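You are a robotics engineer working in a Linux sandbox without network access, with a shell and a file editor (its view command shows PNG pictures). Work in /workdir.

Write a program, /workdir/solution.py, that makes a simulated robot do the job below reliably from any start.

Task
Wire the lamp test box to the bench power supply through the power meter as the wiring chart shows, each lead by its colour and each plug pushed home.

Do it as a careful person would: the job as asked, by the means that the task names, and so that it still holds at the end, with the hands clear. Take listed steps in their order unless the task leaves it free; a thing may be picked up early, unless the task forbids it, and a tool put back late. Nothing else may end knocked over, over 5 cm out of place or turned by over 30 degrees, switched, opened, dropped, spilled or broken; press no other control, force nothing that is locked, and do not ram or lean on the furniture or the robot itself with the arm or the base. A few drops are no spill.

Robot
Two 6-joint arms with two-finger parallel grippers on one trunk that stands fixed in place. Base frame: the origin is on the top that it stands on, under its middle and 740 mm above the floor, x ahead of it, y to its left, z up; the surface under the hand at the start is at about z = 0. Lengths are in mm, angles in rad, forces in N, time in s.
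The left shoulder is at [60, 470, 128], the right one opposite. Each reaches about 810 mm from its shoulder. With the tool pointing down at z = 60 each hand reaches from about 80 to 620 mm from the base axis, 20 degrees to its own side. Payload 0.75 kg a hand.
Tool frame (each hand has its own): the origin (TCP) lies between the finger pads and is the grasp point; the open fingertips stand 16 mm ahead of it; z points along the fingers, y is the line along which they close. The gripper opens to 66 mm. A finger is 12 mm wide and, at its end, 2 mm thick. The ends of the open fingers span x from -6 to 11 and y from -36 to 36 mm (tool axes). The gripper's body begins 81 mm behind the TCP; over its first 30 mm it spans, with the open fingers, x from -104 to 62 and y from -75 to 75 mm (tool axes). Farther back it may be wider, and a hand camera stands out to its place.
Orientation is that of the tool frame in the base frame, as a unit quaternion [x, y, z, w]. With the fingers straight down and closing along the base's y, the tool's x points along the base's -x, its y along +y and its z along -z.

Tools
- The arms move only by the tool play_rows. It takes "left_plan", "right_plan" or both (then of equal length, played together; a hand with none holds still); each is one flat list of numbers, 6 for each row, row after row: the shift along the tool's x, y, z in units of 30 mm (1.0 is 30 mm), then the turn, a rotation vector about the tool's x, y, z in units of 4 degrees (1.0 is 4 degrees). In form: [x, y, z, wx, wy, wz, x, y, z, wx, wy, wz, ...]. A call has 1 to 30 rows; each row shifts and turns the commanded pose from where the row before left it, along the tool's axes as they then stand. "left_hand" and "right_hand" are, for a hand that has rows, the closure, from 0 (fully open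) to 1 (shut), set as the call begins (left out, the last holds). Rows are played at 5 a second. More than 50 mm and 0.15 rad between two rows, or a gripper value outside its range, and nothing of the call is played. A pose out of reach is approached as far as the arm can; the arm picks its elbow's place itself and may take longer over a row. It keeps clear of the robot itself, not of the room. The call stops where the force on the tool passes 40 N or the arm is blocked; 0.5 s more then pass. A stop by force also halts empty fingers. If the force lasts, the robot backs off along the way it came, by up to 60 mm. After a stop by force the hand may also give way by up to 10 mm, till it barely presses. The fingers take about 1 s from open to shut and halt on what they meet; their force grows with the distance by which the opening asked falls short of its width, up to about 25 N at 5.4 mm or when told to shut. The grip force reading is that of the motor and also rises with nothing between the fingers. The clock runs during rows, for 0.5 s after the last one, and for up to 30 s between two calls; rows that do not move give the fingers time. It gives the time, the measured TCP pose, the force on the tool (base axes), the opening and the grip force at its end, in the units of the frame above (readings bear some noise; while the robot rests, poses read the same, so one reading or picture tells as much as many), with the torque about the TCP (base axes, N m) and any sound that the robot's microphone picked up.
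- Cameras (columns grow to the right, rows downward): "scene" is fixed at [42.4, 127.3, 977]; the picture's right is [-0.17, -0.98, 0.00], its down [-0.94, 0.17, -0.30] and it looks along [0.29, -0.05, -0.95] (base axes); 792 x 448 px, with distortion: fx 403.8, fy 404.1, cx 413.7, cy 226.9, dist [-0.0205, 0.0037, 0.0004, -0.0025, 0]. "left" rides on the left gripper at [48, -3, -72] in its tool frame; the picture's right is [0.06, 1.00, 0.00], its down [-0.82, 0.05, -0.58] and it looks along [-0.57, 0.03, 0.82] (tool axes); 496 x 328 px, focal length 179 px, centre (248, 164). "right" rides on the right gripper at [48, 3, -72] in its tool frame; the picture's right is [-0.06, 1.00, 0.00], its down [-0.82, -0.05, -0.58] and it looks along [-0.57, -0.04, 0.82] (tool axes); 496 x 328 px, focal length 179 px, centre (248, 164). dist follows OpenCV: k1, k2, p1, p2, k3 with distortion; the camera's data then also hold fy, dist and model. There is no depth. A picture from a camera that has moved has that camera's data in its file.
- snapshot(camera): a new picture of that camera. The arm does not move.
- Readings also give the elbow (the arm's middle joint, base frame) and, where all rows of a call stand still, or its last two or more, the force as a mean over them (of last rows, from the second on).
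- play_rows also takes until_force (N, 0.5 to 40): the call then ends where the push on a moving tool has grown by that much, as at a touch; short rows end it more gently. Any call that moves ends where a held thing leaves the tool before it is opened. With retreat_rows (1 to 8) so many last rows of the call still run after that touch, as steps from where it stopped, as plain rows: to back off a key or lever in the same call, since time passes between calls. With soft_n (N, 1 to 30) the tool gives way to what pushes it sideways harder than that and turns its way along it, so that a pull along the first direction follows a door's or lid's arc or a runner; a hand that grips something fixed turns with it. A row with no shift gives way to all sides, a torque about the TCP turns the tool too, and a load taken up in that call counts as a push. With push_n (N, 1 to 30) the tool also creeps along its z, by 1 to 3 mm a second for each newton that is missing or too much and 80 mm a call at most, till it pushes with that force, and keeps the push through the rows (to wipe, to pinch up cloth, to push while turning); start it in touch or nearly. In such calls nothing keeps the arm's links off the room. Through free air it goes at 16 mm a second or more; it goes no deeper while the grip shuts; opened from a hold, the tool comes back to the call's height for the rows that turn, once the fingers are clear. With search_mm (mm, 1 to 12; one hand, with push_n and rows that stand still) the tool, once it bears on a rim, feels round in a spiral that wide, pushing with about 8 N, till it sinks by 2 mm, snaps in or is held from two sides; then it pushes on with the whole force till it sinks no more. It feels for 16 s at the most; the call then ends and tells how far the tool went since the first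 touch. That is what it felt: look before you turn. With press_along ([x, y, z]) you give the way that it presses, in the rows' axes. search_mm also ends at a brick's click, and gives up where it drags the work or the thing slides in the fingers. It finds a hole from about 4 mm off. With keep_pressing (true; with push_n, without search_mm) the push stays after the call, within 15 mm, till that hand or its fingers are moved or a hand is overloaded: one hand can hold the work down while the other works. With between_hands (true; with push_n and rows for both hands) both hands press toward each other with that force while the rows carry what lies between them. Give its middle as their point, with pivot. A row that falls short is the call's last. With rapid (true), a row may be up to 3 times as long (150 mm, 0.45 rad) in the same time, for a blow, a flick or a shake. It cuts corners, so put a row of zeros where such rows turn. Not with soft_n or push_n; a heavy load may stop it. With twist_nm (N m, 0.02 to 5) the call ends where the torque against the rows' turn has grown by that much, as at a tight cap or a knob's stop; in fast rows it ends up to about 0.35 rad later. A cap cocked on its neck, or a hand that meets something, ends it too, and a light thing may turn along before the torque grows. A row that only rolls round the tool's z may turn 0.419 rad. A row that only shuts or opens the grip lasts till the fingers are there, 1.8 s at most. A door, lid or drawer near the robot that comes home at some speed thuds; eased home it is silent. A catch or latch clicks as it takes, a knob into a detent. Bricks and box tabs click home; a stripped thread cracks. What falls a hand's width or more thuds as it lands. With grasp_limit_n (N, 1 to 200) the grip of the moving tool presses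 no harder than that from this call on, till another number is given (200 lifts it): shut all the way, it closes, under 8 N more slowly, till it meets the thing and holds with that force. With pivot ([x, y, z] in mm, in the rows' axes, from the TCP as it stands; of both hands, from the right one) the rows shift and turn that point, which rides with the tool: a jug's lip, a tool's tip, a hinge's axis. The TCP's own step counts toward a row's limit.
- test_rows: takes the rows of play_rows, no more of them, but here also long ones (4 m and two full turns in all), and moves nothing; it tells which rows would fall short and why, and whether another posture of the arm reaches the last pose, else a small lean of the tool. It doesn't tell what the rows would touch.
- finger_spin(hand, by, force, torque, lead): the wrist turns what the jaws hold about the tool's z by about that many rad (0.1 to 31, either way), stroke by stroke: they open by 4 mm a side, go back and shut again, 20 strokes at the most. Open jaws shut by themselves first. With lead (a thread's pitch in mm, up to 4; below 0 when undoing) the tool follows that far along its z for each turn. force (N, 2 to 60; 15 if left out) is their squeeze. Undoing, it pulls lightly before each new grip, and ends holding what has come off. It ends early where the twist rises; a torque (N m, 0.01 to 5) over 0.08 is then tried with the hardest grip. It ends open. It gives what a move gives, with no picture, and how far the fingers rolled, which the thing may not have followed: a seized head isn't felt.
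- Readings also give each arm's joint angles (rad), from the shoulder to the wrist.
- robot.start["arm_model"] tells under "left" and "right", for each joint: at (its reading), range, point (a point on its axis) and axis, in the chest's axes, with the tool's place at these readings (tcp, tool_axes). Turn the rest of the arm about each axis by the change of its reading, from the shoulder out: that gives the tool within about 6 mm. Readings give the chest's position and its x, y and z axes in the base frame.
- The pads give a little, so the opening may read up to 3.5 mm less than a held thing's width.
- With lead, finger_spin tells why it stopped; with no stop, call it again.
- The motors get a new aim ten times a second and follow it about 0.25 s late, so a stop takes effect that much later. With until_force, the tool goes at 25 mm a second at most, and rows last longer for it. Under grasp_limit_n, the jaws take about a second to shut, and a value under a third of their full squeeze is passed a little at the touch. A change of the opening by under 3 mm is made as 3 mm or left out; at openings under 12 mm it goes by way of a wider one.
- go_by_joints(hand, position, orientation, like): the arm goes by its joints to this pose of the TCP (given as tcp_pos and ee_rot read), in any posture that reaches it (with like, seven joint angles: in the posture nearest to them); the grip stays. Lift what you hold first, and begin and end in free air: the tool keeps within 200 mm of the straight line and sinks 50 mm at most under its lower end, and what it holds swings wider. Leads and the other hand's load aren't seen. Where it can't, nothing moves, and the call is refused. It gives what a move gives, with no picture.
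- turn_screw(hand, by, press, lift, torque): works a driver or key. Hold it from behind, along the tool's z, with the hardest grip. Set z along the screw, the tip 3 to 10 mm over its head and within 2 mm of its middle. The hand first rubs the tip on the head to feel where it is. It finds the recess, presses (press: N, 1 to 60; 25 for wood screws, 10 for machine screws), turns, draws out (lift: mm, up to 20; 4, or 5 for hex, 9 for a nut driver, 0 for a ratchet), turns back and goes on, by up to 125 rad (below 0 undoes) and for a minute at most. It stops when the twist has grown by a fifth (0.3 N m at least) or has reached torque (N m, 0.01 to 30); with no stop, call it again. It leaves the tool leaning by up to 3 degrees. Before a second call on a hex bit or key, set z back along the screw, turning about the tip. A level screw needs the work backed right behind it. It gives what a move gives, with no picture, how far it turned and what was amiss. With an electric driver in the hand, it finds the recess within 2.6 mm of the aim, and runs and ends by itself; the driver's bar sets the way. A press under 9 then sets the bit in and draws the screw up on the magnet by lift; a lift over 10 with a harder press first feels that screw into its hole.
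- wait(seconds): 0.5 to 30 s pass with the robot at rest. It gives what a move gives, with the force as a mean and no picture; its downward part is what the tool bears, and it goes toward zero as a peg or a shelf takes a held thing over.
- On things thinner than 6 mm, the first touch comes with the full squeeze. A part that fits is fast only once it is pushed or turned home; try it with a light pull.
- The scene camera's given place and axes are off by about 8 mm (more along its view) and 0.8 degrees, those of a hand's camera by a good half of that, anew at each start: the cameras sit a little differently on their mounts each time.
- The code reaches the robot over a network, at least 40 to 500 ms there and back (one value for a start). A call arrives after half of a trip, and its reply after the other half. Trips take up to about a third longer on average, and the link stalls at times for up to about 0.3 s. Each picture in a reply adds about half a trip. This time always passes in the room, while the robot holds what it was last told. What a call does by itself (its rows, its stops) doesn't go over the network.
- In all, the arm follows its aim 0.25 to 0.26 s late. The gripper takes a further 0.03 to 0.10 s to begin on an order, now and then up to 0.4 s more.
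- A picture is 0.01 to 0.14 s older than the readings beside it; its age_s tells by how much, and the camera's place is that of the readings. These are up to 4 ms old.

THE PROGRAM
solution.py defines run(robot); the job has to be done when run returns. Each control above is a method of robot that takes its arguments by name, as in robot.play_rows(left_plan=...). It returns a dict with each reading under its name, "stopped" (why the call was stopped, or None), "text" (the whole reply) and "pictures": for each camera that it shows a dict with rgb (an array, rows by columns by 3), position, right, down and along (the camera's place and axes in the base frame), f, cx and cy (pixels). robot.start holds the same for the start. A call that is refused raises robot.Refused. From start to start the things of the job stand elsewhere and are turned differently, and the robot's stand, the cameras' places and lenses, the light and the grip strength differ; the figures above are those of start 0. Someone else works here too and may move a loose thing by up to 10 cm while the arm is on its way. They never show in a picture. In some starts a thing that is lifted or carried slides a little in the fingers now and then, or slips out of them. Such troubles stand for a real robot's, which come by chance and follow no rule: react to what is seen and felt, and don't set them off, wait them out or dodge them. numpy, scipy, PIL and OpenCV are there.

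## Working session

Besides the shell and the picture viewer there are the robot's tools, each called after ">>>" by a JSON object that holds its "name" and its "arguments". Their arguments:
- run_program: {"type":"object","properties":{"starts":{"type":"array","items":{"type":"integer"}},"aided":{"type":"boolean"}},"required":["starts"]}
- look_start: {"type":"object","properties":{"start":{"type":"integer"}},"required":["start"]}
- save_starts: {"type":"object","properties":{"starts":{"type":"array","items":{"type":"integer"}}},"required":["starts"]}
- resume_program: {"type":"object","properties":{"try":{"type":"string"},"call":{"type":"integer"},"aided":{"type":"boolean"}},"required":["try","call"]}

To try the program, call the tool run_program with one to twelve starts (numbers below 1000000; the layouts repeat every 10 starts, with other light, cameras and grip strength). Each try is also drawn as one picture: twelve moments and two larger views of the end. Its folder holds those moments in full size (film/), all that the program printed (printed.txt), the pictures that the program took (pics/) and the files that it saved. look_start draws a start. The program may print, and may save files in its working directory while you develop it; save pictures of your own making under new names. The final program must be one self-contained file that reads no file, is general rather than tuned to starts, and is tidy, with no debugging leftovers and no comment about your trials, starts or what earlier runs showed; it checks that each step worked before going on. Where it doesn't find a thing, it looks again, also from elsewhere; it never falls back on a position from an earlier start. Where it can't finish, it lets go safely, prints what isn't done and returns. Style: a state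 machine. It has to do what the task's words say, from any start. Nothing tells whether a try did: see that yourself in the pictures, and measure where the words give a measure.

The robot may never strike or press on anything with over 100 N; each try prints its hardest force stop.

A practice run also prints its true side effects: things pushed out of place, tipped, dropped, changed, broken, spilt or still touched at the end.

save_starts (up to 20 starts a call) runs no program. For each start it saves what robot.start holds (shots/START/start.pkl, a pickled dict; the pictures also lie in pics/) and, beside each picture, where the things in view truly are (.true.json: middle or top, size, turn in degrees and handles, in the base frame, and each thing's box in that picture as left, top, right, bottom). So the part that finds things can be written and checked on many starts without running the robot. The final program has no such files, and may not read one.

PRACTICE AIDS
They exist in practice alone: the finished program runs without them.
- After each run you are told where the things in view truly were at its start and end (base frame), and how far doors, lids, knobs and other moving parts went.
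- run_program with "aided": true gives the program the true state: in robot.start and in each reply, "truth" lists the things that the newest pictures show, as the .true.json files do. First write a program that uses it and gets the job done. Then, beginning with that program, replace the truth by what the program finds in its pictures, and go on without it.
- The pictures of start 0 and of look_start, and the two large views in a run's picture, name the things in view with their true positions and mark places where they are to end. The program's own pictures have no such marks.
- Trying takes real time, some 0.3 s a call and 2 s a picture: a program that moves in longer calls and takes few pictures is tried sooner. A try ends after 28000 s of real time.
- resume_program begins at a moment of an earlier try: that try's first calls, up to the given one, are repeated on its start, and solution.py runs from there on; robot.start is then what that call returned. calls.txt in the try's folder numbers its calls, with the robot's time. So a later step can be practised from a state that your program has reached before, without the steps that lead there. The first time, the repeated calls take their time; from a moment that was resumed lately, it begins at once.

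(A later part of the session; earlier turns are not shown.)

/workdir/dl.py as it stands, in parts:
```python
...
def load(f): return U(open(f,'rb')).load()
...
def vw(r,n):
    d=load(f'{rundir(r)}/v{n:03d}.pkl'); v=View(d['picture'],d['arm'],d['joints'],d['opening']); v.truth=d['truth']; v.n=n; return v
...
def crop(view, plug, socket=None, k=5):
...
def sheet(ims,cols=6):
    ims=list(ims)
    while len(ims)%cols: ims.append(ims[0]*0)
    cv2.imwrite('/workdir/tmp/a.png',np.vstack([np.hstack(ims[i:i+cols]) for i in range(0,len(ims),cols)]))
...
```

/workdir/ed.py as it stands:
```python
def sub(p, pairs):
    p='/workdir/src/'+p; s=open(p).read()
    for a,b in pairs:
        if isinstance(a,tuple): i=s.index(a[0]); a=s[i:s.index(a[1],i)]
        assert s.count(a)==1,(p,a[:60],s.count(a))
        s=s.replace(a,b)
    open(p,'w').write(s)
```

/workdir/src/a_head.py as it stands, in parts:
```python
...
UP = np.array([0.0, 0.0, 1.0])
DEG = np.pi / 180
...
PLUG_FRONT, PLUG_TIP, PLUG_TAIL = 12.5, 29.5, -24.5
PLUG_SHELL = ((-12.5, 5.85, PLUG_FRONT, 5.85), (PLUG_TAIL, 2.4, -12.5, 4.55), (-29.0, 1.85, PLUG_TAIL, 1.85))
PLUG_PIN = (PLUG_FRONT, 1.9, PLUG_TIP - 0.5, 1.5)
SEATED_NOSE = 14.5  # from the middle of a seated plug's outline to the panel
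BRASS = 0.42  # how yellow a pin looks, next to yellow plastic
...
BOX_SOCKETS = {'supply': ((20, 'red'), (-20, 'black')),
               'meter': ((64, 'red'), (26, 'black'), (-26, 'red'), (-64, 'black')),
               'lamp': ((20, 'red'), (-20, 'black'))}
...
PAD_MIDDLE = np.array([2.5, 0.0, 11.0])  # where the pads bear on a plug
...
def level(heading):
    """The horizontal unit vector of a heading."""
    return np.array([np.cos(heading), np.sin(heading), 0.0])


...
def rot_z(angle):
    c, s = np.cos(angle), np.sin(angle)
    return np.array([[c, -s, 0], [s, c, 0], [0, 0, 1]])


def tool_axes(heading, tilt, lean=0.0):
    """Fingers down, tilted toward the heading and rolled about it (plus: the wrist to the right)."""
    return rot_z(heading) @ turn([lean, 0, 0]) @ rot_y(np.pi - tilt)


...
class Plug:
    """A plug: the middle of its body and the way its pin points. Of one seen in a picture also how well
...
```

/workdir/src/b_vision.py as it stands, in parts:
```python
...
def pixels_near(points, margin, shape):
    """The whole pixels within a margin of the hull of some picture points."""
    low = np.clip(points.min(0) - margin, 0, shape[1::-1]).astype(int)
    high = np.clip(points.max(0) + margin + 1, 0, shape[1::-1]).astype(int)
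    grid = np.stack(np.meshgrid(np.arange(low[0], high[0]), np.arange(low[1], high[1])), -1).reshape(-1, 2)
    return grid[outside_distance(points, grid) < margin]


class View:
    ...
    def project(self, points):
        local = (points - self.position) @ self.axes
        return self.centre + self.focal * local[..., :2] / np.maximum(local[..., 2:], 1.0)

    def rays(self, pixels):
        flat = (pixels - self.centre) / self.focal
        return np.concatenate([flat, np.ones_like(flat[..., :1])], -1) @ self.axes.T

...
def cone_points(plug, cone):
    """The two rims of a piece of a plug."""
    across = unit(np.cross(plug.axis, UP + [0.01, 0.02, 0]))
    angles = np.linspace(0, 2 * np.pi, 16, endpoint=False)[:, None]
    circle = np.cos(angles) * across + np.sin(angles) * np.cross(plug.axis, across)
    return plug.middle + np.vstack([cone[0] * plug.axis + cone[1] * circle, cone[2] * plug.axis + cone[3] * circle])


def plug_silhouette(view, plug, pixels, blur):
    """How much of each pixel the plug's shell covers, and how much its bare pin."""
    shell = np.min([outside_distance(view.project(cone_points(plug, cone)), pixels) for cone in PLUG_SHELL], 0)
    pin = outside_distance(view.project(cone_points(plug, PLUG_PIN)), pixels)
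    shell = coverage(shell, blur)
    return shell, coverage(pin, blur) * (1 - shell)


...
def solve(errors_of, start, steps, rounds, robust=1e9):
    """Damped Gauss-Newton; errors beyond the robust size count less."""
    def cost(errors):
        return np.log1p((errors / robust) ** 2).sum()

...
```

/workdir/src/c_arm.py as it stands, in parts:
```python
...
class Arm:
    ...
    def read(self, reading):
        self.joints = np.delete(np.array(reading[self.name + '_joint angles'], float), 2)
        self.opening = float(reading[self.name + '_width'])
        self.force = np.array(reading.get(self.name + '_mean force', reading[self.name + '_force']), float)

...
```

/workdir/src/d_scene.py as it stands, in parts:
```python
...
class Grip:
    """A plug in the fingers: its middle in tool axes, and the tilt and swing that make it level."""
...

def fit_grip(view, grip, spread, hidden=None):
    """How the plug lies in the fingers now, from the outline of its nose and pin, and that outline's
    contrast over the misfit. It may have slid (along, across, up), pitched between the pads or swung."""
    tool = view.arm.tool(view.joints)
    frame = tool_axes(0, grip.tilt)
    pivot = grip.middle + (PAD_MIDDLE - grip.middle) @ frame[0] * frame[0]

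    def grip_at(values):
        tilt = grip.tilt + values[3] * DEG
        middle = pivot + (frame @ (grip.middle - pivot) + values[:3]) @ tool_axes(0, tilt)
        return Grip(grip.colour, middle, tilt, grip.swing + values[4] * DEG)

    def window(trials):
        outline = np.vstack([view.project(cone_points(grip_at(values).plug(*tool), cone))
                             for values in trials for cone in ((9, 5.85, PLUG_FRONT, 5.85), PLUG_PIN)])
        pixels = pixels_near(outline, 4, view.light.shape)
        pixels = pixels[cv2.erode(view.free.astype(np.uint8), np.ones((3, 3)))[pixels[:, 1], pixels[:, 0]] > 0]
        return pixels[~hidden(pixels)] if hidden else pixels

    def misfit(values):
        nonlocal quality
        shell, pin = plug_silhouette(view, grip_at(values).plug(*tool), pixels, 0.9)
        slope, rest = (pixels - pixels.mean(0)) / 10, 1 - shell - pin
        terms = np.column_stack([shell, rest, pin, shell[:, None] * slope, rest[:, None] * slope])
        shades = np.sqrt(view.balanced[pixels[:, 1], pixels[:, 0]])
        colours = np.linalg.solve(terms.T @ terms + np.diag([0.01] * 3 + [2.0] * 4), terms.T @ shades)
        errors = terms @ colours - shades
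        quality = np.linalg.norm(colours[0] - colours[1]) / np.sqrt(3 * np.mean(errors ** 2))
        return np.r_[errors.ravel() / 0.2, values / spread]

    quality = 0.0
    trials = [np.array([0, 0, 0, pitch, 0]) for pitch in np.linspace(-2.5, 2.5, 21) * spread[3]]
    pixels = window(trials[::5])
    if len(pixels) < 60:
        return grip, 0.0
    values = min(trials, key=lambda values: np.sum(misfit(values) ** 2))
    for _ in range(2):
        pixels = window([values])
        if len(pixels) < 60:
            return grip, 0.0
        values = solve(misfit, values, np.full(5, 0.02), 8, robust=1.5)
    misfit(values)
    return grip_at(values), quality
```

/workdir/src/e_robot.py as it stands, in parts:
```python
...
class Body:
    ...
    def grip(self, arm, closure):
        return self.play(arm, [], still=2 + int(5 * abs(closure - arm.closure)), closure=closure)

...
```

```bash
cd /workdir && cat > t25.py <<'E'
from dl import *
import dl, time
def fit2(view, grip, spread, hidden=None, tail=True, rob=0.5, sig=0.2):
    tool = view.arm.tool(view.joints)
    frame = tool_axes(0, grip.tilt)
    pivot = grip.middle + (PAD_MIDDLE - grip.middle) @ frame[0] * frame[0]
    free = cv2.erode(view.free.astype(np.uint8), np.ones((3, 3))) > 0
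    ends = [((9, 5.85, PLUG_FRONT, 5.85), PLUG_PIN)] + [(PLUG_SHELL[1], (-12.5, 5.85, -11, 5.85))] * tail
    def grip_at(values):
        tilt = grip.tilt + values[3] * DEG
        middle = pivot + (frame @ (grip.middle - pivot) + values[:3]) @ tool_axes(0, tilt)
        return Grip(grip.colour, middle, tilt, grip.swing + values[4] * DEG)
    def windows_for(trials):
        found = []
        for cones in ends:
            outline = np.vstack([view.project(cone_points(grip_at(values).plug(*tool), cone)) for values in trials for cone in cones])
            pixels = pixels_near(outline, 4, view.light.shape)
            pixels = pixels[free[pixels[:, 1], pixels[:, 0]]]
            found.append(pixels[~hidden(pixels)] if hidden else pixels)
        return [pixels for pixels in found if len(pixels) > 60]
    def misfit(values):
        errors, plug = [], grip_at(values).plug(*tool)
        qualities.clear()
        for pixels in windows:
            shell, pin = plug_silhouette(view, plug, pixels, 0.9)
            slope, rest = (pixels - pixels.mean(0)) / 10, 1 - shell - pin
            terms = np.column_stack([shell, rest, pin, shell[:, None] * slope, rest[:, None] * slope])
            shades = np.sqrt(view.balanced[pixels[:, 1], pixels[:, 0]])
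            weighted = terms.T
            for _ in range(2):
                colours = np.linalg.solve(weighted @ terms + np.diag([0.01] * 3 + [2.0] * 4), weighted @ shades)
                error = np.linalg.norm(terms @ colours - shades, axis=1)
                weighted = terms.T / (1 + (error / (rob * sig)) ** 2)
            qualities.append(np.linalg.norm(colours[0] - colours[1]) / np.sqrt(np.mean(error ** 2)))
            errors.append((terms @ colours - shades).ravel() / sig)
        return np.concatenate(errors + [values / spread / 10] * 100 * 0 + [np.tile(values / spread / 5, 25)])
    qualities = []
    trials = [np.array([0, 0, 0, pitch, 0]) for pitch in np.linspace(-2.5, 2.5, 21) * spread[3]]
    windows = windows_for(trials[::5])
    values = min(trials, key=lambda values: np.log1p((misfit(values) / rob) ** 2).sum())
    for _ in range(2):
        windows = windows_for([values])
        values = solve(misfit, values, np.full(5, 0.02), 8, robust=rob)
    misfit(values)
    return grip_at(values), np.round(qualities, 1)
NAMES={'lamp':'lamp test box','meter':'power meter','supply':'bench power supply'}
def true_rel(v,seq,p):
    b=[t for t in v.truth if t['name']==NAMES[seq['terminal'][0]]]; c=[t for t in v.truth if t['name']==p.colour+' banana plug']
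    if not b or not c: return None
    b=b[0]; h=(b['yaw']+90)*DEG; name,i=seq['terminal']
    s=np.r_[b['centre'][:2],36]-level(h)*(69.5 if name=='supply' else 75)+np.cross(UP,level(h))*BOX_SOCKETS[name][i][0]
    t=min(c,key=lambda t:np.linalg.norm(t['centre']-p.middle))
    return np.array(t['centre'])-s,h
def run(fit,sel,show=False,spreads=((1.5,.5,.6,3,1.5),(1,.3,.3,4,1))):
    E=[];ims=[]
    for seq in sel:
        g=seq['grip']; e=None
        for k,it in enumerate(seq['items'][:3]):
            v=vw(seq['run'],it['n']); hid=None
            if it['socket'] is not None:
                s=it['socket']; inw=level(seq['boxes'][seq['terminal'][0]].heading)
                def hid(px):
                    r=v.rays(px); P=v.position+r*((s-v.position)@inw/np.maximum(r@inw,1e-3))[:,None]; return np.linalg.norm(P-s,axis=1)<10.5
            g,q=fit(v,g,np.array(spreads[k>0]),hid); p=g.plug(*v.arm.tool(v.joints))
            if show: ims.append(crop(v,Plug(p.colour,p.middle,p.axis),k=3))
            if it['socket'] is not None:
                t=true_rel(v,seq,p)
                if t: e=((p.middle+2.5*p.axis-s)-t[0])@rot_z(t[1])
        if e is not None: E.append(np.r_[e,min(np.atleast_1d(q)),int(seq['run'][-2:]),it['n']])
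    if show: sheet(ims,9)
    return np.array(E)
if __name__=='__main__':
    Q=[s for s in load('tmp/grips.pkl') if s['terminal'] and len(s['items'])>2][int(sys.argv[1])::2]
    for name,fit in (('old',fit_grip),('new',fit2),('notail',lambda *a:fit2(*a,tail=False))):
        t=time.time();E=run(fit,Q); m=np.median(E[:,:3],0); d=np.linalg.norm(E[:,:3]-m,axis=1)
        print(name,len(E),'median',m.round(1),'sd',E[:,:3].std(0).round(2),'q',np.percentile(E[:,3],[0,10,50]).round(1),round(time.time()-t),'s'); print(E[np.argsort(-d)[:3]].round(1).tolist())
E
export OMP_NUM_THREADS=1; python t25.py 0 > tmp/o0 2>&1 & python t25.py 1 > tmp/o1 2>&1; wait; cat tmp/o0 tmp/o1
```

```text
old 45 median [-0.4  0.2  0.1] sd [1.68 0.61 0.94] q [3.7 5.  7.3] 9 s
[[-5.9, 0.1, 3.1, 3.7, 21.0, 54.0], [3.7, -0.0, -2.3, 7.3, 29.0, 191.0], [-4.6, -0.2, 1.0, 9.9, 32.0, 155.0]]
new 45 median [ 1.4  0.2 -1.1] sd [1.53 0.63 0.88] q [3.2 5.1 7.1] 19 s
[[6.2, 2.1, -4.5, 6.5, 21.0, 146.0], [5.5, 0.3, -1.8, 6.0, 29.0, 191.0], [5.1, 0.2, -2.9, 6.7, 28.0, 66.0]]
notail 45 median [-0.6  0.2  0.1] sd [1.38 0.61 0.78] q [3.4 5.1 7.3] 10 s
[[-4.7, -0.2, 1.0, 9.8, 32.0, 155.0], [1.3, 1.4, -2.6, 7.1, 21.0, 146.0], [2.3, -0.1, -1.1, 5.1, 27.0, 24.0]]
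old 45 median [-0.3  0.1  0.2] sd [1.28 0.61 0.64] q [3.2 4.3 7.9] 9 s
[[-4.2, 0.4, 2.4, 8.7, 21.0, 168.0], [-3.3, 0.3, 1.0, 4.5, 32.0, 145.0], [2.1, -0.8, -0.9, 6.9, 29.0, 51.0]]
new 45 median [ 1.3  0.3 -0.8] sd [1.11 0.65 0.78] q [3.3 4.3 7.2] 19 s
[[5.7, 2.6, -4.0, 7.2, 24.0, 65.0], [3.1, 0.4, -1.5, 5.7, 25.0, 98.0], [3.0, -0.5, -1.4, 6.8, 29.0, 51.0]]
notail 45 median [-0.3  0.1  0.1] sd [1.2  0.64 0.78] q [0.4 4.1 7.4] 10 s
[[-2.6, -1.3, -3.7, 0.4, 29.0, 118.0], [-3.1, 0.3, 0.9, 4.4, 32.0, 145.0], [2.1, 0.4, -0.8, 5.1, 20.0, 94.0]]
```

```bash
cd /workdir && cat > t26.py <<'E'
from t25 import *
Q=[s for s in load('tmp/grips.pkl') if s['terminal'] and len(s['items'])>2 and s['grip'].colour!='black'][::5]
D=[];ims=[]
for seq in Q:
    g=seq['grip']
    for k,it in enumerate(seq['items'][:2]):
        v=vw(seq['run'],it['n']); g,q=fit_grip(v,g,np.array(((1.5,.5,.6,3,1.5),(1,.3,.3,4,1))[k]))
        if q>7 and k==0:
            p=g.plug(*v.arm.tool(v.joints)); px=pixels_near(np.vstack([v.project(cone_points(p,c)) for c in ((-26,3,-12,5),(-12.5,5.85,-11,5.85))]),5,v.light.shape); px=px[v.free[px[:,1],px[:,0]]]
            D.append((v,p,px)); ims.append(crop(v,Plug(p.colour,p.middle-25*p.axis*0,p.axis),k=4))
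def mis(x):
    S.PLUG_SHELL=((x[0],x[1],12.5,5.85),(x[2],x[3],x[0],x[4]),(-33.0,x[5],x[2],x[5]))
    return np.concatenate([plug_silhouette(v,p,px,0.9)[0]-v.share[p.colour][px[:,1],px[:,0]] for v,p,px in D])
x0=np.array([-12.5,5.85,-24.5,2.4,4.55,1.85]); print(len(D),(mis(x0)**2).sum()); x=solve(mis,x0,np.full(6,.03),15,0.4); print(x.round(2),(mis(x)**2).sum())
sheet(ims[:8],8)
E
python t26.py
```

```text
8 264.9487099029385
[-11.62   5.5  -23.84   2.15   4.19   1.59] 113.46888261924077
```

View /workdir/tmp/a.png

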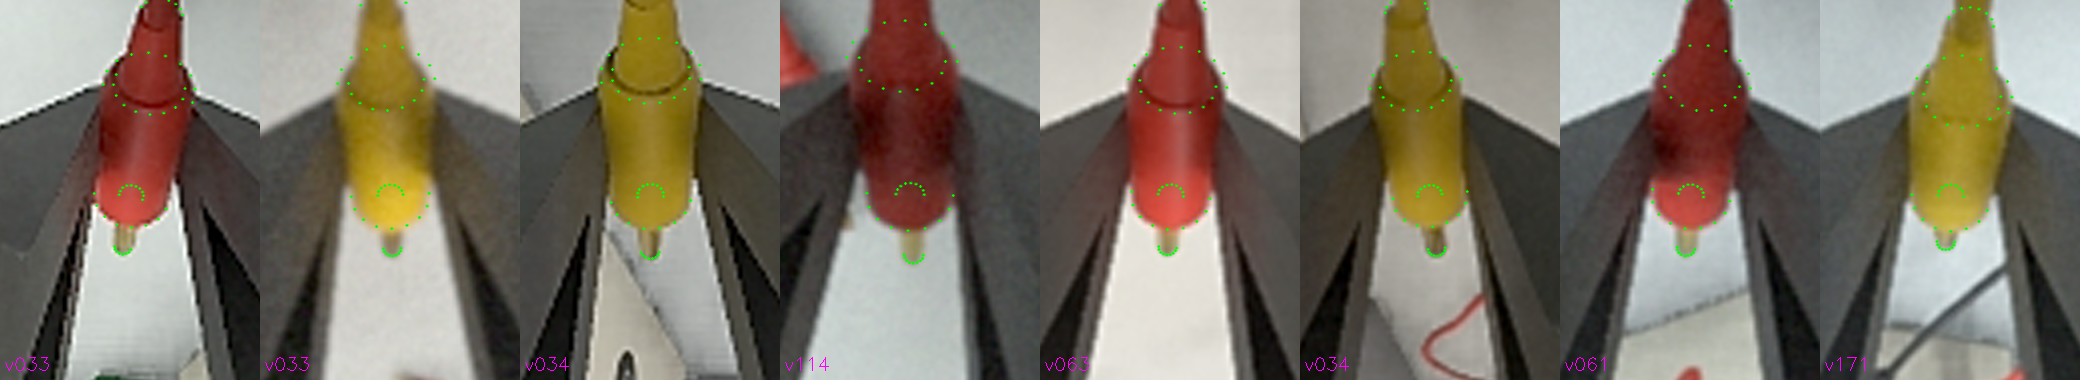

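```bash
cd /workdir && cat > t27.py <<'E'
from t25 import *
import t25
Q=[s for s in load('tmp/grips.pkl') if s['terminal'] and len(s['items'])>2][int(sys.argv[1])::2]
S.PLUG_SHELL=t25.PLUG_SHELL=((-11.7,5.55,12.5,5.85),(-24,2.2,-11.7,4.25),(-30.0,1.65,-24,1.65))
for name,fit,sp in (('new',fit2,((1.5,.5,.6,3,1.5),(1,.3,.3,4,1))),('wide',fit2,((2.5,.5,1,4,1.5),(2,.3,.6,4,1))),('rob.3',lambda *a:fit2(*a,rob=.3,sig=.25),((1.5,.5,.6,3,1.5),(1,.3,.3,4,1)))):
    t=time.time();E=run(fit,Q,spreads=sp); m=np.median(E[:,:3],0); d=np.linalg.norm(E[:,:3]-m,axis=1)
    print(name,len(E),'median',m.round(1),'sd',E[:,:3].std(0).round(2),'q',np.percentile(E[:,3],[0,10,50]).round(1),round(time.time()-t),'s'); print(E[np.argsort(-d)[:3]].round(1).tolist())
E
export OMP_NUM_THREADS=1; python t27.py 0 > tmp/o0 2>&1 & python t27.py 1 > tmp/o1 2>&1; wait; cat tmp/o0 tmp/o1
```

```text
new 45 median [-1.4  0.1  0.5] sd [1.53 0.61 0.85] q [3.1 5.2 6.9] 18 s
[[4.2, 0.1, -2.6, 6.6, 29.0, 191.0], [2.9, 1.5, -2.6, 6.9, 21.0, 146.0], [2.2, 0.2, -1.1, 8.4, 32.0, 25.0]]
wide 45 median [-1.5  0.1  0.5] sd [1.6  0.6  0.96] q [3.2 5.1 7. ] 19 s
[[3.7, 0.1, -2.3, 6.7, 29.0, 191.0], [2.7, -0.3, -1.3, 6.3, 20.0, 84.0], [2.4, 0.3, -1.3, 8.4, 32.0, 25.0]]
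rob.3 45 median [-1.2  0.1  0.3] sd [1.54 0.62 0.85] q [3.1 5.2 6.9] 19 s
[[4.2, 0.1, -2.6, 6.8, 29.0, 191.0], [3.6, 1.7, -3.1, 6.8, 21.0, 146.0], [2.1, 0.2, -1.0, 8.4, 32.0, 25.0]]
new 45 median [-1.3  0.1  0.6] sd [1.11 0.59 0.73] q [3.3 4.1 7. ] 18 s
[[-4.2, 0.4, 2.4, 8.0, 21.0, 168.0], [1.2, 0.1, -0.8, 6.1, 32.0, 93.0], [1.1, -0.5, -0.6, 6.6, 29.0, 51.0]]
wide 45 median [-1.6  0.1  0.8] sd [1.31 0.59 0.93] q [3.2 4.1 7. ] 18 s
[[-5.4, 0.3, 3.3, 8.0, 21.0, 168.0], [1.5, 0.2, -1.1, 6.1, 32.0, 93.0], [1.2, 0.2, -0.3, 6.4, 24.0, 25.0]]
rob.3 45 median [-1.   0.1  0.4] sd [1.02 0.59 0.79] q [0.8 3.9 6.9] 19 s
[[-1.4, -0.3, -3.1, 0.8, 29.0, 118.0], [-3.4, 0.5, 1.8, 7.9, 21.0, 168.0], [1.3, -0.5, -0.8, 6.6, 29.0, 51.0]]
```

```bash
cd /workdir && python - <<'E'
from ed import sub
sub('a_head.py',[("PLUG_SHELL = ((-12.5, 5.85, PLUG_FRONT, 5.85), (PLUG_TAIL, 2.4, -12.5, 4.55), (-29.0, 1.85, PLUG_TAIL, 1.85))","PLUG_SHELL = ((-12.1, 5.7, PLUG_FRONT, 5.85), (PLUG_TAIL, 2.3, -12.1, 4.4), (-29.0, 1.75, PLUG_TAIL, 1.75))")])
s=open('src/d_scene.py').read()
i=s.index('def fit_grip(')
s=s[:i]+'''def fit_grip(view, grip, spread, hidden=None):
    """How the plug lies in the fingers now, from the outlines of its nose and of its boot, and their
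    contrast over the misfit. It may have slid (along, across, up), pitched between the pads or swung."""
    tool = view.arm.tool(view.joints)
    frame = tool_axes(0, grip.tilt)
    pivot = grip.middle + (PAD_MIDDLE - grip.middle) @ frame[0] * frame[0]
    free = cv2.erode(view.free.astype(np.uint8), np.ones((3, 3))) > 0

    def grip_at(values):
        tilt = grip.tilt + values[3] * DEG
        middle = pivot + (frame @ (grip.middle - pivot) + values[:3]) @ tool_axes(0, tilt)
        return Grip(grip.colour, middle, tilt, grip.swing + values[4] * DEG)

    def windows_for(trials):
        found = []
        for cones in PLUG_ENDS:
            outline = [view.project(cone_points(grip_at(values).plug(*tool), cone)) for values in trials for cone in cones]
            pixels = pixels_near(np.vstack(outline), 4, view.light.shape)
            pixels = pixels[free[pixels[:, 1], pixels[:, 0]]]
            found.append(pixels[~hidden(pixels)] if hidden else pixels)
        return [pixels for pixels in found if len(pixels) > 60]

    def misfit(values):
        plug = grip_at(values).plug(*tool)
        errors = [shading_misfit(view, plug, pixels)[0].ravel() / 0.2 for pixels in windows]
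        return np.concatenate(errors + [np.tile(values / spread / 5, 25)])

    trials = [np.array([along, 0, 0, pitch, 0]) * spread for along in (0, -2, 2) for pitch in np.linspace(-2.5, 2.5, 15)]
    windows = windows_for(trials[:15:7])
    values = min(trials, key=lambda values: np.log1p((misfit(values) / 0.5) ** 2).sum())
    for _ in range(2):
        windows = windows_for([values])
        values = solve(misfit, values, np.full(5, 0.02), 8, robust=0.5)
    grip = grip_at(values)
    return grip, min((shading_misfit(view, grip.plug(*tool), pixels)[1] for pixels in windows), default=0.0)


def shading_misfit(view, plug, pixels):
    """What is left of some pixels when the plug's shell, its pin and the ground get one shade each,
    and the contrast between shell and ground over that."""
    shell, pin = plug_silhouette(view, plug, pixels, 0.9)
    slope, ground = (pixels - pixels.mean(0)) / 10, 1 - shell - pin
    terms = np.column_stack([shell, ground, pin, shell[:, None] * slope, ground[:, None] * slope])
    shades, weighted = np.sqrt(view.balanced[pixels[:, 1], pixels[:, 0]]), terms.T
    for _ in range(2):
        colours = np.linalg.solve(weighted @ terms + np.diag([0.01] * 3 + [2.0] * 4), weighted @ shades)
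        errors = terms @ colours - shades
        weighted = terms.T / (1 + (errors ** 2).sum(1) / 0.01)
    return errors, np.linalg.norm(colours[0] - colours[1]) / np.sqrt(3 * np.mean(errors ** 2))
'''
open('src/d_scene.py','w').write(s)
sub('a_head.py',[("SEATED_NOSE =","PLUG_ENDS = (((9, 5.85, PLUG_FRONT, 5.85), PLUG_PIN), ((-12.1, 5.7, -11, 5.7), PLUG_SHELL[1]))  # what the fingers leave bare\nSEATED_NOSE =")])
E
cat > t28.py <<'E'
from t25 import *
A=[s for s in load('tmp/grips.pkl') if s['terminal'] and len(s['items'])>2]
if sys.argv[1]=='show':
    run(fit_grip,[s for s in A if any((int(s['run'][-2:]),it['n']) in ((29,118),(21,146),(21,168),(29,191),(21,54),(32,155)) for it in s['items'])],show=True)
else:
    t=time.time();E=run(fit_grip,A[int(sys.argv[1])::2]); m=np.median(E[:,:3],0); d=np.linalg.norm(E[:,:3]-m,axis=1)
    print(len(E),'median',m.round(1),'sd',E[:,:3].std(0).round(2),'q',np.percentile(E[:,3],[0,10,50]).round(1),round(time.time()-t),'s'); print(E[np.argsort(-d)[:4]].round(1).tolist())
E
export OMP_NUM_THREADS=1; python t28.py 0 > tmp/o0 2>&1 & python t28.py 1 > tmp/o1 2>&1; wait; cat tmp/o0 tmp/o1; python t28.py show
```

```text
45 median [ 0.   0.2 -0.3] sd [1.54 0.62 0.87] q [3.1 5.1 7.1] 24 s
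[[5.2, 2.0, -4.0, 6.6, 21.0, 146.0], [5.1, 0.2, -2.5, 7.6, 29.0, 191.0], [3.2, 0.3, -1.6, 8.5, 32.0, 25.0], [2.8, 0.3, -1.4, 6.6, 28.0, 66.0]]
45 median [-0.   0.2 -0.1] sd [0.96 0.6  0.63] q [3.2 4.1 6.9] 23 s
[[1.8, 1.9, -1.4, 7.3, 24.0, 65.0], [2.2, -0.5, -1.0, 6.8, 29.0, 51.0], [1.9, 0.2, -1.2, 6.1, 32.0, 93.0], [1.9, 0.5, -0.7, 5.1, 20.0, 94.0]]
```

View /workdir/tmp/a.png

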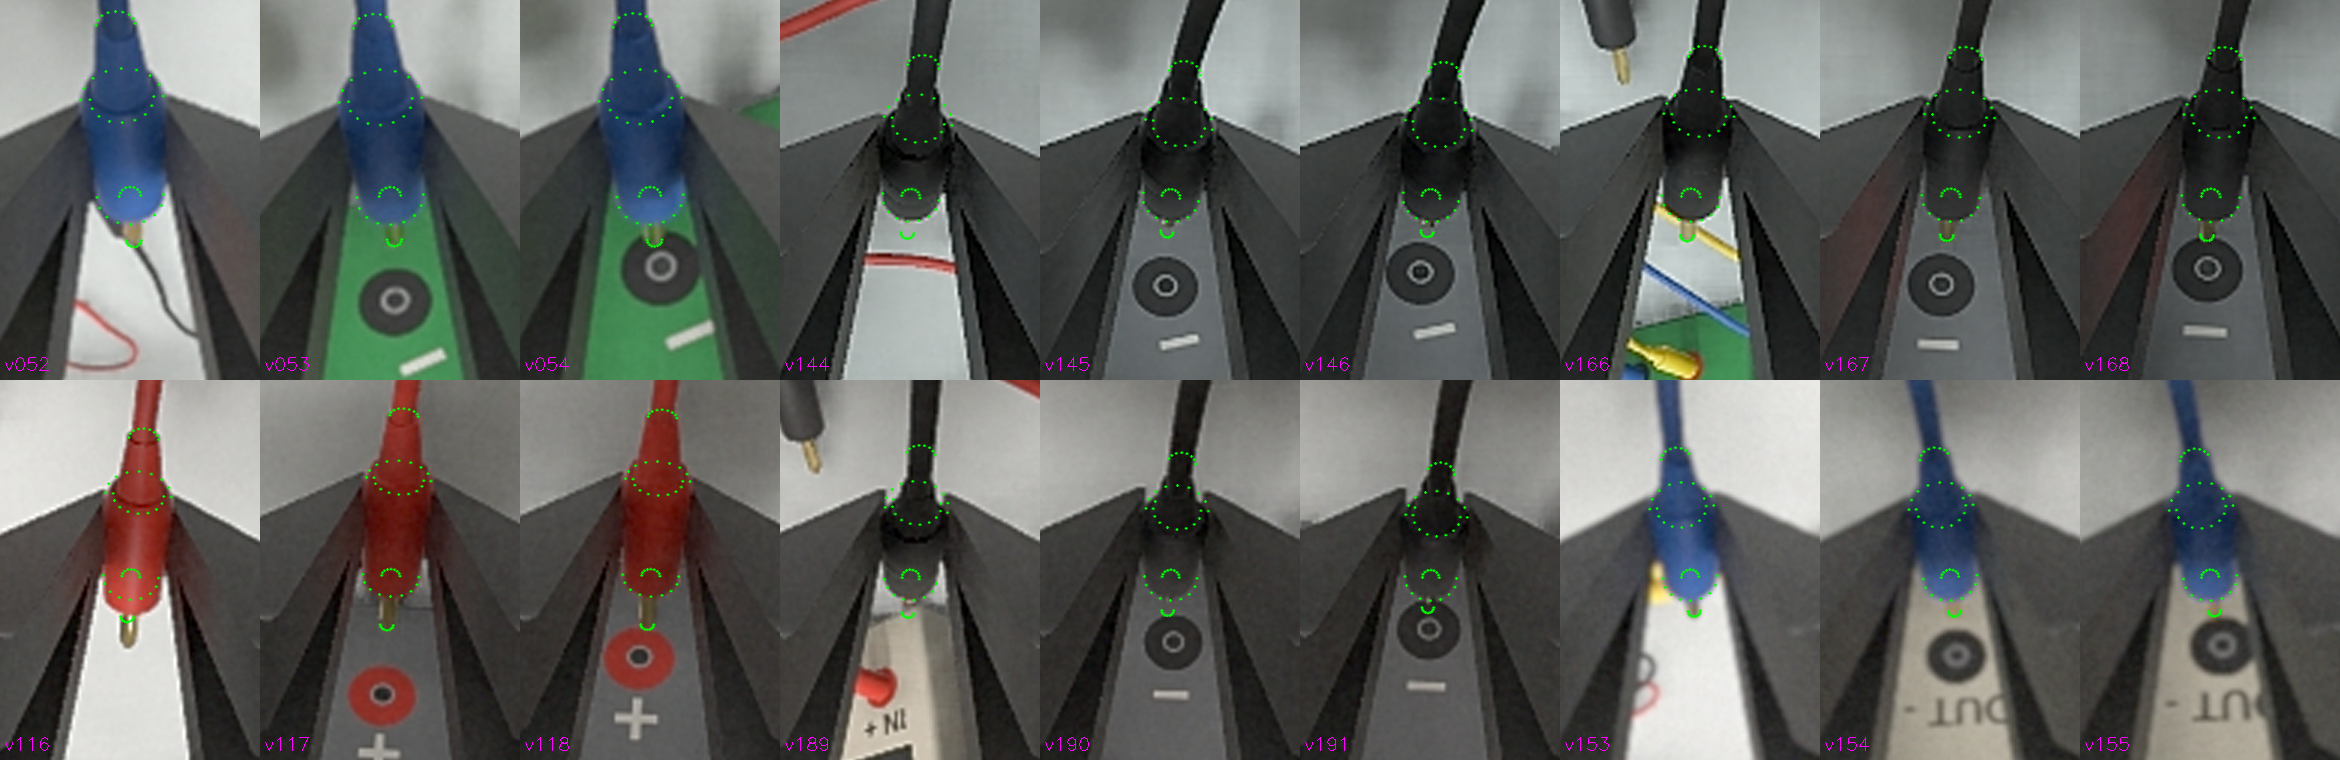

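```bash
cd /workdir && sed -i 's/spreads=((1.5,.5,.6,3,1.5),(1,.3,.3,4,1))):/spreads=((1.5,.5,.6,8,1.5),(1.2,.3,.4,6,1))):/' t25.py && export OMP_NUM_THREADS=1; python t28.py 0 > tmp/o0 2>&1 & python t28.py 1 > tmp/o1 2>&1; wait; cat tmp/o0 tmp/o1; python t28.py show; grep -h "^in hand\|^grip" runs/025_start29/log.txt | sed -n '/^in hand/{h;n;H;x;s/\n/ /;p}' | sed 's/  */ /g;s/(array(//' | cut -c1-90
```

```text
45 median [ 0.1  0.2 -0.4] sd [1.56 0.62 0.88] q [3.1 5.1 7.1] 25 s
[[4.9, 1.9, -3.8, 6.6, 21.0, 146.0], [5.7, 0.1, -2.9, 7.7, 29.0, 191.0], [3.2, 0.3, -1.6, 8.5, 32.0, 25.0], [2.7, 0.3, -1.4, 6.6, 28.0, 66.0]]
45 median [-0.   0.2 -0.1] sd [0.97 0.6  0.63] q [3.2 4.1 7. ] 25 s
[[2.0, 2.0, -1.5, 7.3, 24.0, 65.0], [2.2, -0.5, -1.0, 6.8, 29.0, 51.0], [1.9, 0.5, -0.7, 5.1, 20.0, 94.0], [1.7, 0.2, -1.1, 6.1, 32.0, 93.0]]
in hand [ 6.7 -0.8 -10.8] w 10.8 grip [ 6. , -0.4, -11.6]), 23.7, -0.8) 15.44
in hand [ 5.1 -2.5 -11.1] w 10.8 grip [ 5.2, -0.4, -11.5]), 23.7, -0.9) 13.42
in hand [ 6.6 -2. -13. ] w 10.6 grip [ 4.4, -0.2, -14.2]), 20.3, -0.4) 10.06
in hand [ 6.3 1.4 -12.4] w 10.6 grip [ 8.5, 0.6, -12. ]), 27.3, 0.8) 8.79
in hand [ 4.7 -4.6 -11. ] w 10.8 grip [ 5.8, -0.2, -11.2]), 24.3, -0.2) 12.36
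in hand [ 4.2 -2.5 -11. ] w 10.8 grip [ 4.3, -0.3, -11.5]), 24.3, 0.0) 13.66
in hand [ 5.2 0.5 -11.1] w 10.8 grip [ 4.7, 0.6, -11.5]), 23.4, 0.5) 5.84
in hand [ 5.8 1.8 -11.4] w 10.8 grip [ 5.3, 0.5, -11.8]), 24.1, 0.4) 10.36
in hand [ 5.7 2.3 -11.5] w 10.8 grip [ 6.8, 0.6, -11.3]), 25.4, 0.1) 10.44
in hand [ 5. 2.2 -11. ] w 10.8 grip [ 5.2, 0.7, -11.4]), 24.8, 0.6) 11.61
in hand [ 4.8 0.8 -11. ] w 10.8 grip [ 5.4, 0.7, -11.2]), 24.9, 0.2) 11.96
in hand [ 5.7 -0.8 -11.7] w 10.8 grip [ 2.3, 0.7, -8.7]), 11.6, -0.6) 6.58
in hand [ 6.6 -0.3 -10.7] w 10.8 grip [ 4.2, 0.7, -10.5]), 12.8, -0.5) 7.95
in hand [ 5.8 -0.1 -11. ] w 10.8 grip [ 6.4, 0.7, -11.3]), 24.6, 0.8) 12.17
in hand [ 5.8 -1.6 -12.4] w 22.1 in hand [ 5.6 2.3 -12.5] w 10.8
in hand [ 4.2 -2.3 -11.8] w 10.8 grip [ 9.9, 1. , -11.6]), 23.6, -0.2) 5.95
```

View /workdir/tmp/a.png

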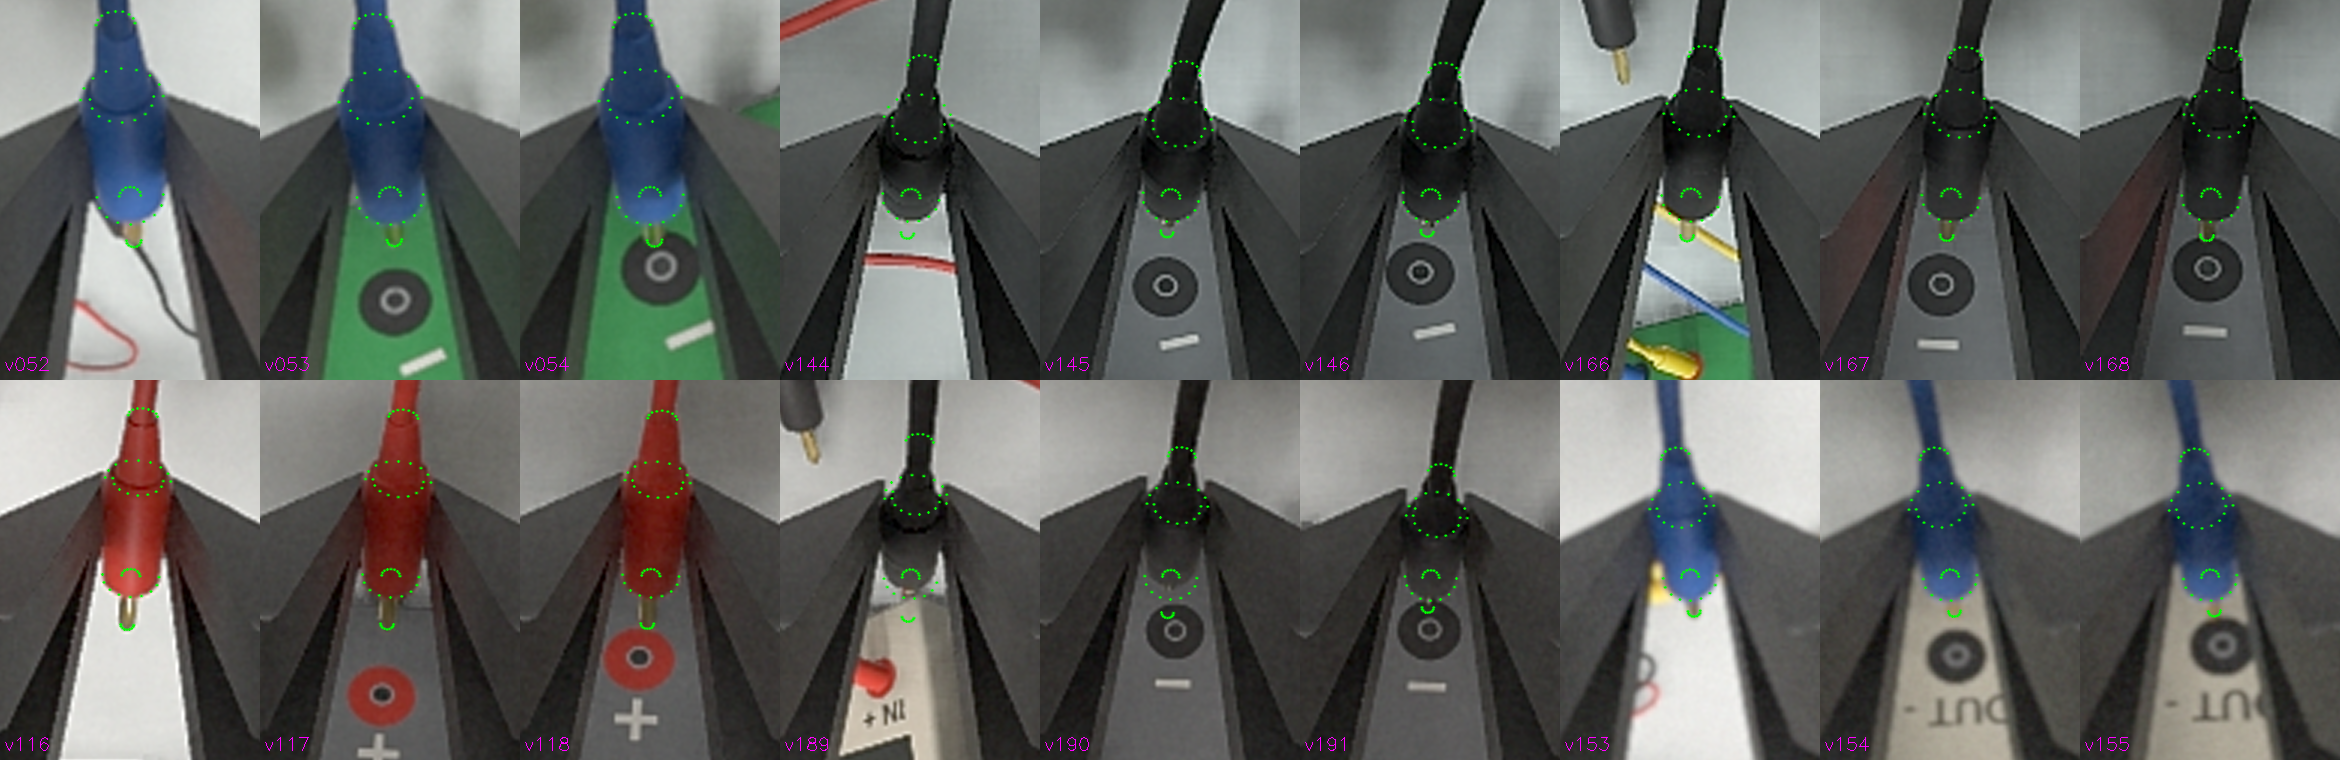

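```bash
cd /workdir && python - <<'E'
from ed import sub
sub('d_scene.py',[(("    trials = [np.array([along, 0, 0, pitch, 0])","    grip = grip_at(values)\n"),'''    def cost(values):
        return np.log1p((misfit(values) / 0.5) ** 2).sum()

    trials = [[np.array([along, 0, 0, pitch, 0]) * spread for pitch in np.linspace(-2.5, 2.5, 15)] for along in (0, -2, 2)]
    windows = windows_for(trials[0][::7])
    values = min((solve(misfit, min(row, key=cost), np.full(5, 0.02), 6, robust=0.5) for row in trials), key=cost)
    windows = windows_for([values])
    values = solve(misfit, values, np.full(5, 0.02), 8, robust=0.5)
''')])
E
sed -n '/def cost(values)/,/^def shading/p' src/d_scene.py; cat ed.py; export OMP_NUM_THREADS=1; python t28.py 0 > tmp/o0 2>&1 & python t28.py 1 > tmp/o1 2>&1; wait; cat tmp/o0 tmp/o1
```

```text
    def cost(values):
        return np.log1p((misfit(values) / 0.5) ** 2).sum()

    trials = [[np.array([along, 0, 0, pitch, 0]) * spread for pitch in np.linspace(-2.5, 2.5, 15)] for along in (0, -2, 2)]
    windows = windows_for(trials[0][::7])
    values = min((solve(misfit, min(row, key=cost), np.full(5, 0.02), 6, robust=0.5) for row in trials), key=cost)
    windows = windows_for([values])
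    values = solve(misfit, values, np.full(5, 0.02), 8, robust=0.5)
    grip = grip_at(values)
    return grip, min((shading_misfit(view, grip.plug(*tool), pixels)[1] for pixels in windows), default=0.0)


def shading_misfit(view, plug, pixels):
def sub(p, pairs):
    p='/workdir/src/'+p; s=open(p).read()
    for a,b in pairs:
        if isinstance(a,tuple): i=s.index(a[0]); a=s[i:s.index(a[1],i)]
        assert s.count(a)==1,(p,a[:60],s.count(a))
        s=s.replace(a,b)
    open(p,'w').write(s)
45 median [ 0.2  0.2 -0.5] sd [1.85 0.68 1.08] q [0.5 5.1 7.1] 46 s
[[8.4, 2.8, -6.4, 6.0, 21.0, 146.0], [6.4, -0.4, 0.1, 0.5, 29.0, 191.0], [3.5, 0.3, -1.9, 6.5, 28.0, 66.0], [3.2, 0.3, -1.6, 8.4, 32.0, 25.0]]
45 median [ 0.1  0.2 -0.3] sd [1.2  0.66 0.84] q [3.3 4.2 7. ] 47 s
[[5.6, 2.6, -4.2, 6.7, 24.0, 65.0], [2.1, 0.2, -1.3, 6.3, 32.0, 93.0], [2.0, -0.5, -0.9, 7.0, 29.0, 51.0], [1.8, 0.1, -1.5, 5.8, 32.0, 173.0]]
```

```bash
cd /workdir && for r in 25 24 29; do echo == $r; awk '/^move .*supply/{f=1} /^move .*(meter|lamp|shift)/{f=0} f' runs/025_start$r/log.txt | grep "^move\|^entered\|^pushed\|^wide\|fit_box\|pop\|TROUBLE" | cut -c1-90 | tr '\n' ';' | sed 's/  */ /g'; echo; done; awk '/== push_home call 35/,/== recover/' runs/025_start25/log.txt | grep "^      \. " | cut -c1-120 | sed 's/  */ /g' | tail -9
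```

```text
== 25
move red left ('supply', 0) [316. 126. 6.] tilt 24 lean 0 cost 0.0;fit_box supply 2 2 [-1. 0.6 0. ] 0.3;wide 0.99 [0. 0. 0.];entered -2.0>-10.0 1.6;pushed 15 [-29.2 4.3] ;wide 0.51 [0. 1. 6.];entered -3.1>-9.8 2.6;pushed 15 [-28.9 9.2] ;wide 0.24 [0. 1. 5.];TROUBLE back_off the socket of the supply is not where it was seen;move red left ('supply', 0) [272. 201. 6.] tilt 24 lean 0 cost 0.0;fit_box supply 2 2 [ 1.2 1.2 -7.4] 0.5;move red left ('supply', 0) [272. 201. 6.] tilt 24 lean 0 cost 0.0;fit_box supply 2 2 [ 0.8 -0.3 0. ] 0.4;wide 0.93 [-0. -1. -1.];entered -5.0>-10.6 0.5;pushed 15 [-21.3 0.6] snap;move black left ('supply', 1) [218. 174. 6.] tilt 24 lean 8 cost 0.6;fit_box supply 2 2 [0.8 0.5 0.1] 0.3;wide 0.86 [-0. -1. 0.];entered -4.0>-10.1 1.1;pushed 15 [-22.6 2.9] snap;
== 24
move red left ('supply', 0) [309. 210. 6.] tilt 24 lean -4 cost 0.2;fit_box supply 2 2 [ 0.5 -0.4 0. ] 0.2;wide 0.99 [0. 1. 1.];entered -3.1>-10.9 0.2;pushed 15 [-26.3 7.9] snap;move black left ('supply', 1) [260. 98. 6.] tilt 24 lean -8 cost 0.4;fit_box supply 2 2 [-7.2 2.2 7.1] 0.7;wide 0.97 [0. 1. 0.];entered -0.1>-7.9 2.0;pushed 15 [-21.8 2.5] snap;
== 29
move red left ('supply', 0) [172. 171. 6.] tilt 24 lean 0 cost 0.0;fit_box supply 2 2 [-0.4 -0.3 -0.1] 0.1;wide 0.99 [-0. 1. 0.];entered -2.9>-10.3 0.3;pushed 15 [-26.8 5.4] ;wide 0.96 [-1. 5. 5.];entered -5.3>-13.3 4.5;pushed 15 [-24. 8.9] ;pushed 17 [-34.1 12.4] ;wide 0.46 [-0. 4. 2.];TROUBLE back_off the socket of the supply is not where it was seen;move red left ('supply', 0) [177. 179. 6.] tilt 24 lean 0 cost 3.0;fit_box supply 2 2 [ 2.1 2.3 -0.1] 0.2;move red left ('supply', 0) [177. 179. 6.] tilt 24 lean 0 cost 3.0;fit_box supply 2 2 [-1.5 -0.4 -0.1] 0.1;wide 0.99 [0. 0. 0.];entered -2.6>-5.7 1.8;wide 0.99 [0.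 0. 1.];entered -2.3>-4.2 2.6;wide 0.99 [0. 0. 0.];entered -1.6>-4.2 2.5;TROUBLE back_off the red plug does not go home;move red left ('supply', 0) [198. 187. 6.] tilt 24 lean 0 cost 0.0;fit_box supply 2 2 [ 0.6 0.2 -0. ] 0.1;wide 0.99 [0. 0. 0.];entered -3.0>-10.6 1.6;pushed 15 [-20. 0.9] snap;move black left ('supply', 1) [298. 204. 6.] tilt 24 lean 4 cost 0.1;fit_box supply 2 2 [-2.9 0.4 0.1] 0.4;TROUBLE take_hold the fingers did not close on the black plug alone;move black left ('supply', 1) [304. 214. 6.] tilt 24 lean 8 cost 0.9;fit_box supply 2 2 [ 1.6 -0.5 0.3] 0.4;wide 0.97 [0. 0. 0.];entered -5.3>-10.8 0.9;pushed 15 [-24.1 2.2] snap;
 . 361 l [316. 292.8 52.2] lead [ 7 10 2 -5 5 10] F [ 4.2 -3.3 -1.3] w 10.5
 . 363 l [326.3 292.3 52.6] lead [ 1 20 -9 -10 4 9] F [-3. 2.3 1.2] w 10.5
 . 365 l [331.2 296.1 50.8] lead [ -7 19 -12 -3 -2 -12] F [-4.5 3.2 1.2] w 10.5
 . 367 l [339.3 295.5 50.8] lead [ -4 20 -8 -14 -2 4] F [-4.5 2.5 0. ] w 10.5
 . 369 l [347. 296.9 48.5] lead [ -2 25 -13 -19 0 12] F [-4. 2.9 -0.3] w 10.5
 . 370 l [353.7 298.4 49. ] lead [-14 24 -25 -26 4 16] F [-14.26 3.76 2.18] w 10.5
 . 371 l [372.6 302.7 52.7] lead [ -7 9 -9 -10 -7 -8] F [-2.9 -0.8 -1.2] w 10.5
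 . 372 l [372.3 303.3 51.8] lead [ 4 10 -4 -24 4 28] F [ 1.3 -0.7 -3.4] w 10.5
 . 373 l [313.6 296.2 52.8] lead [ 7 12 7 -12 2 13] F [ 4. -3.1 -1.5] w 10.5
```

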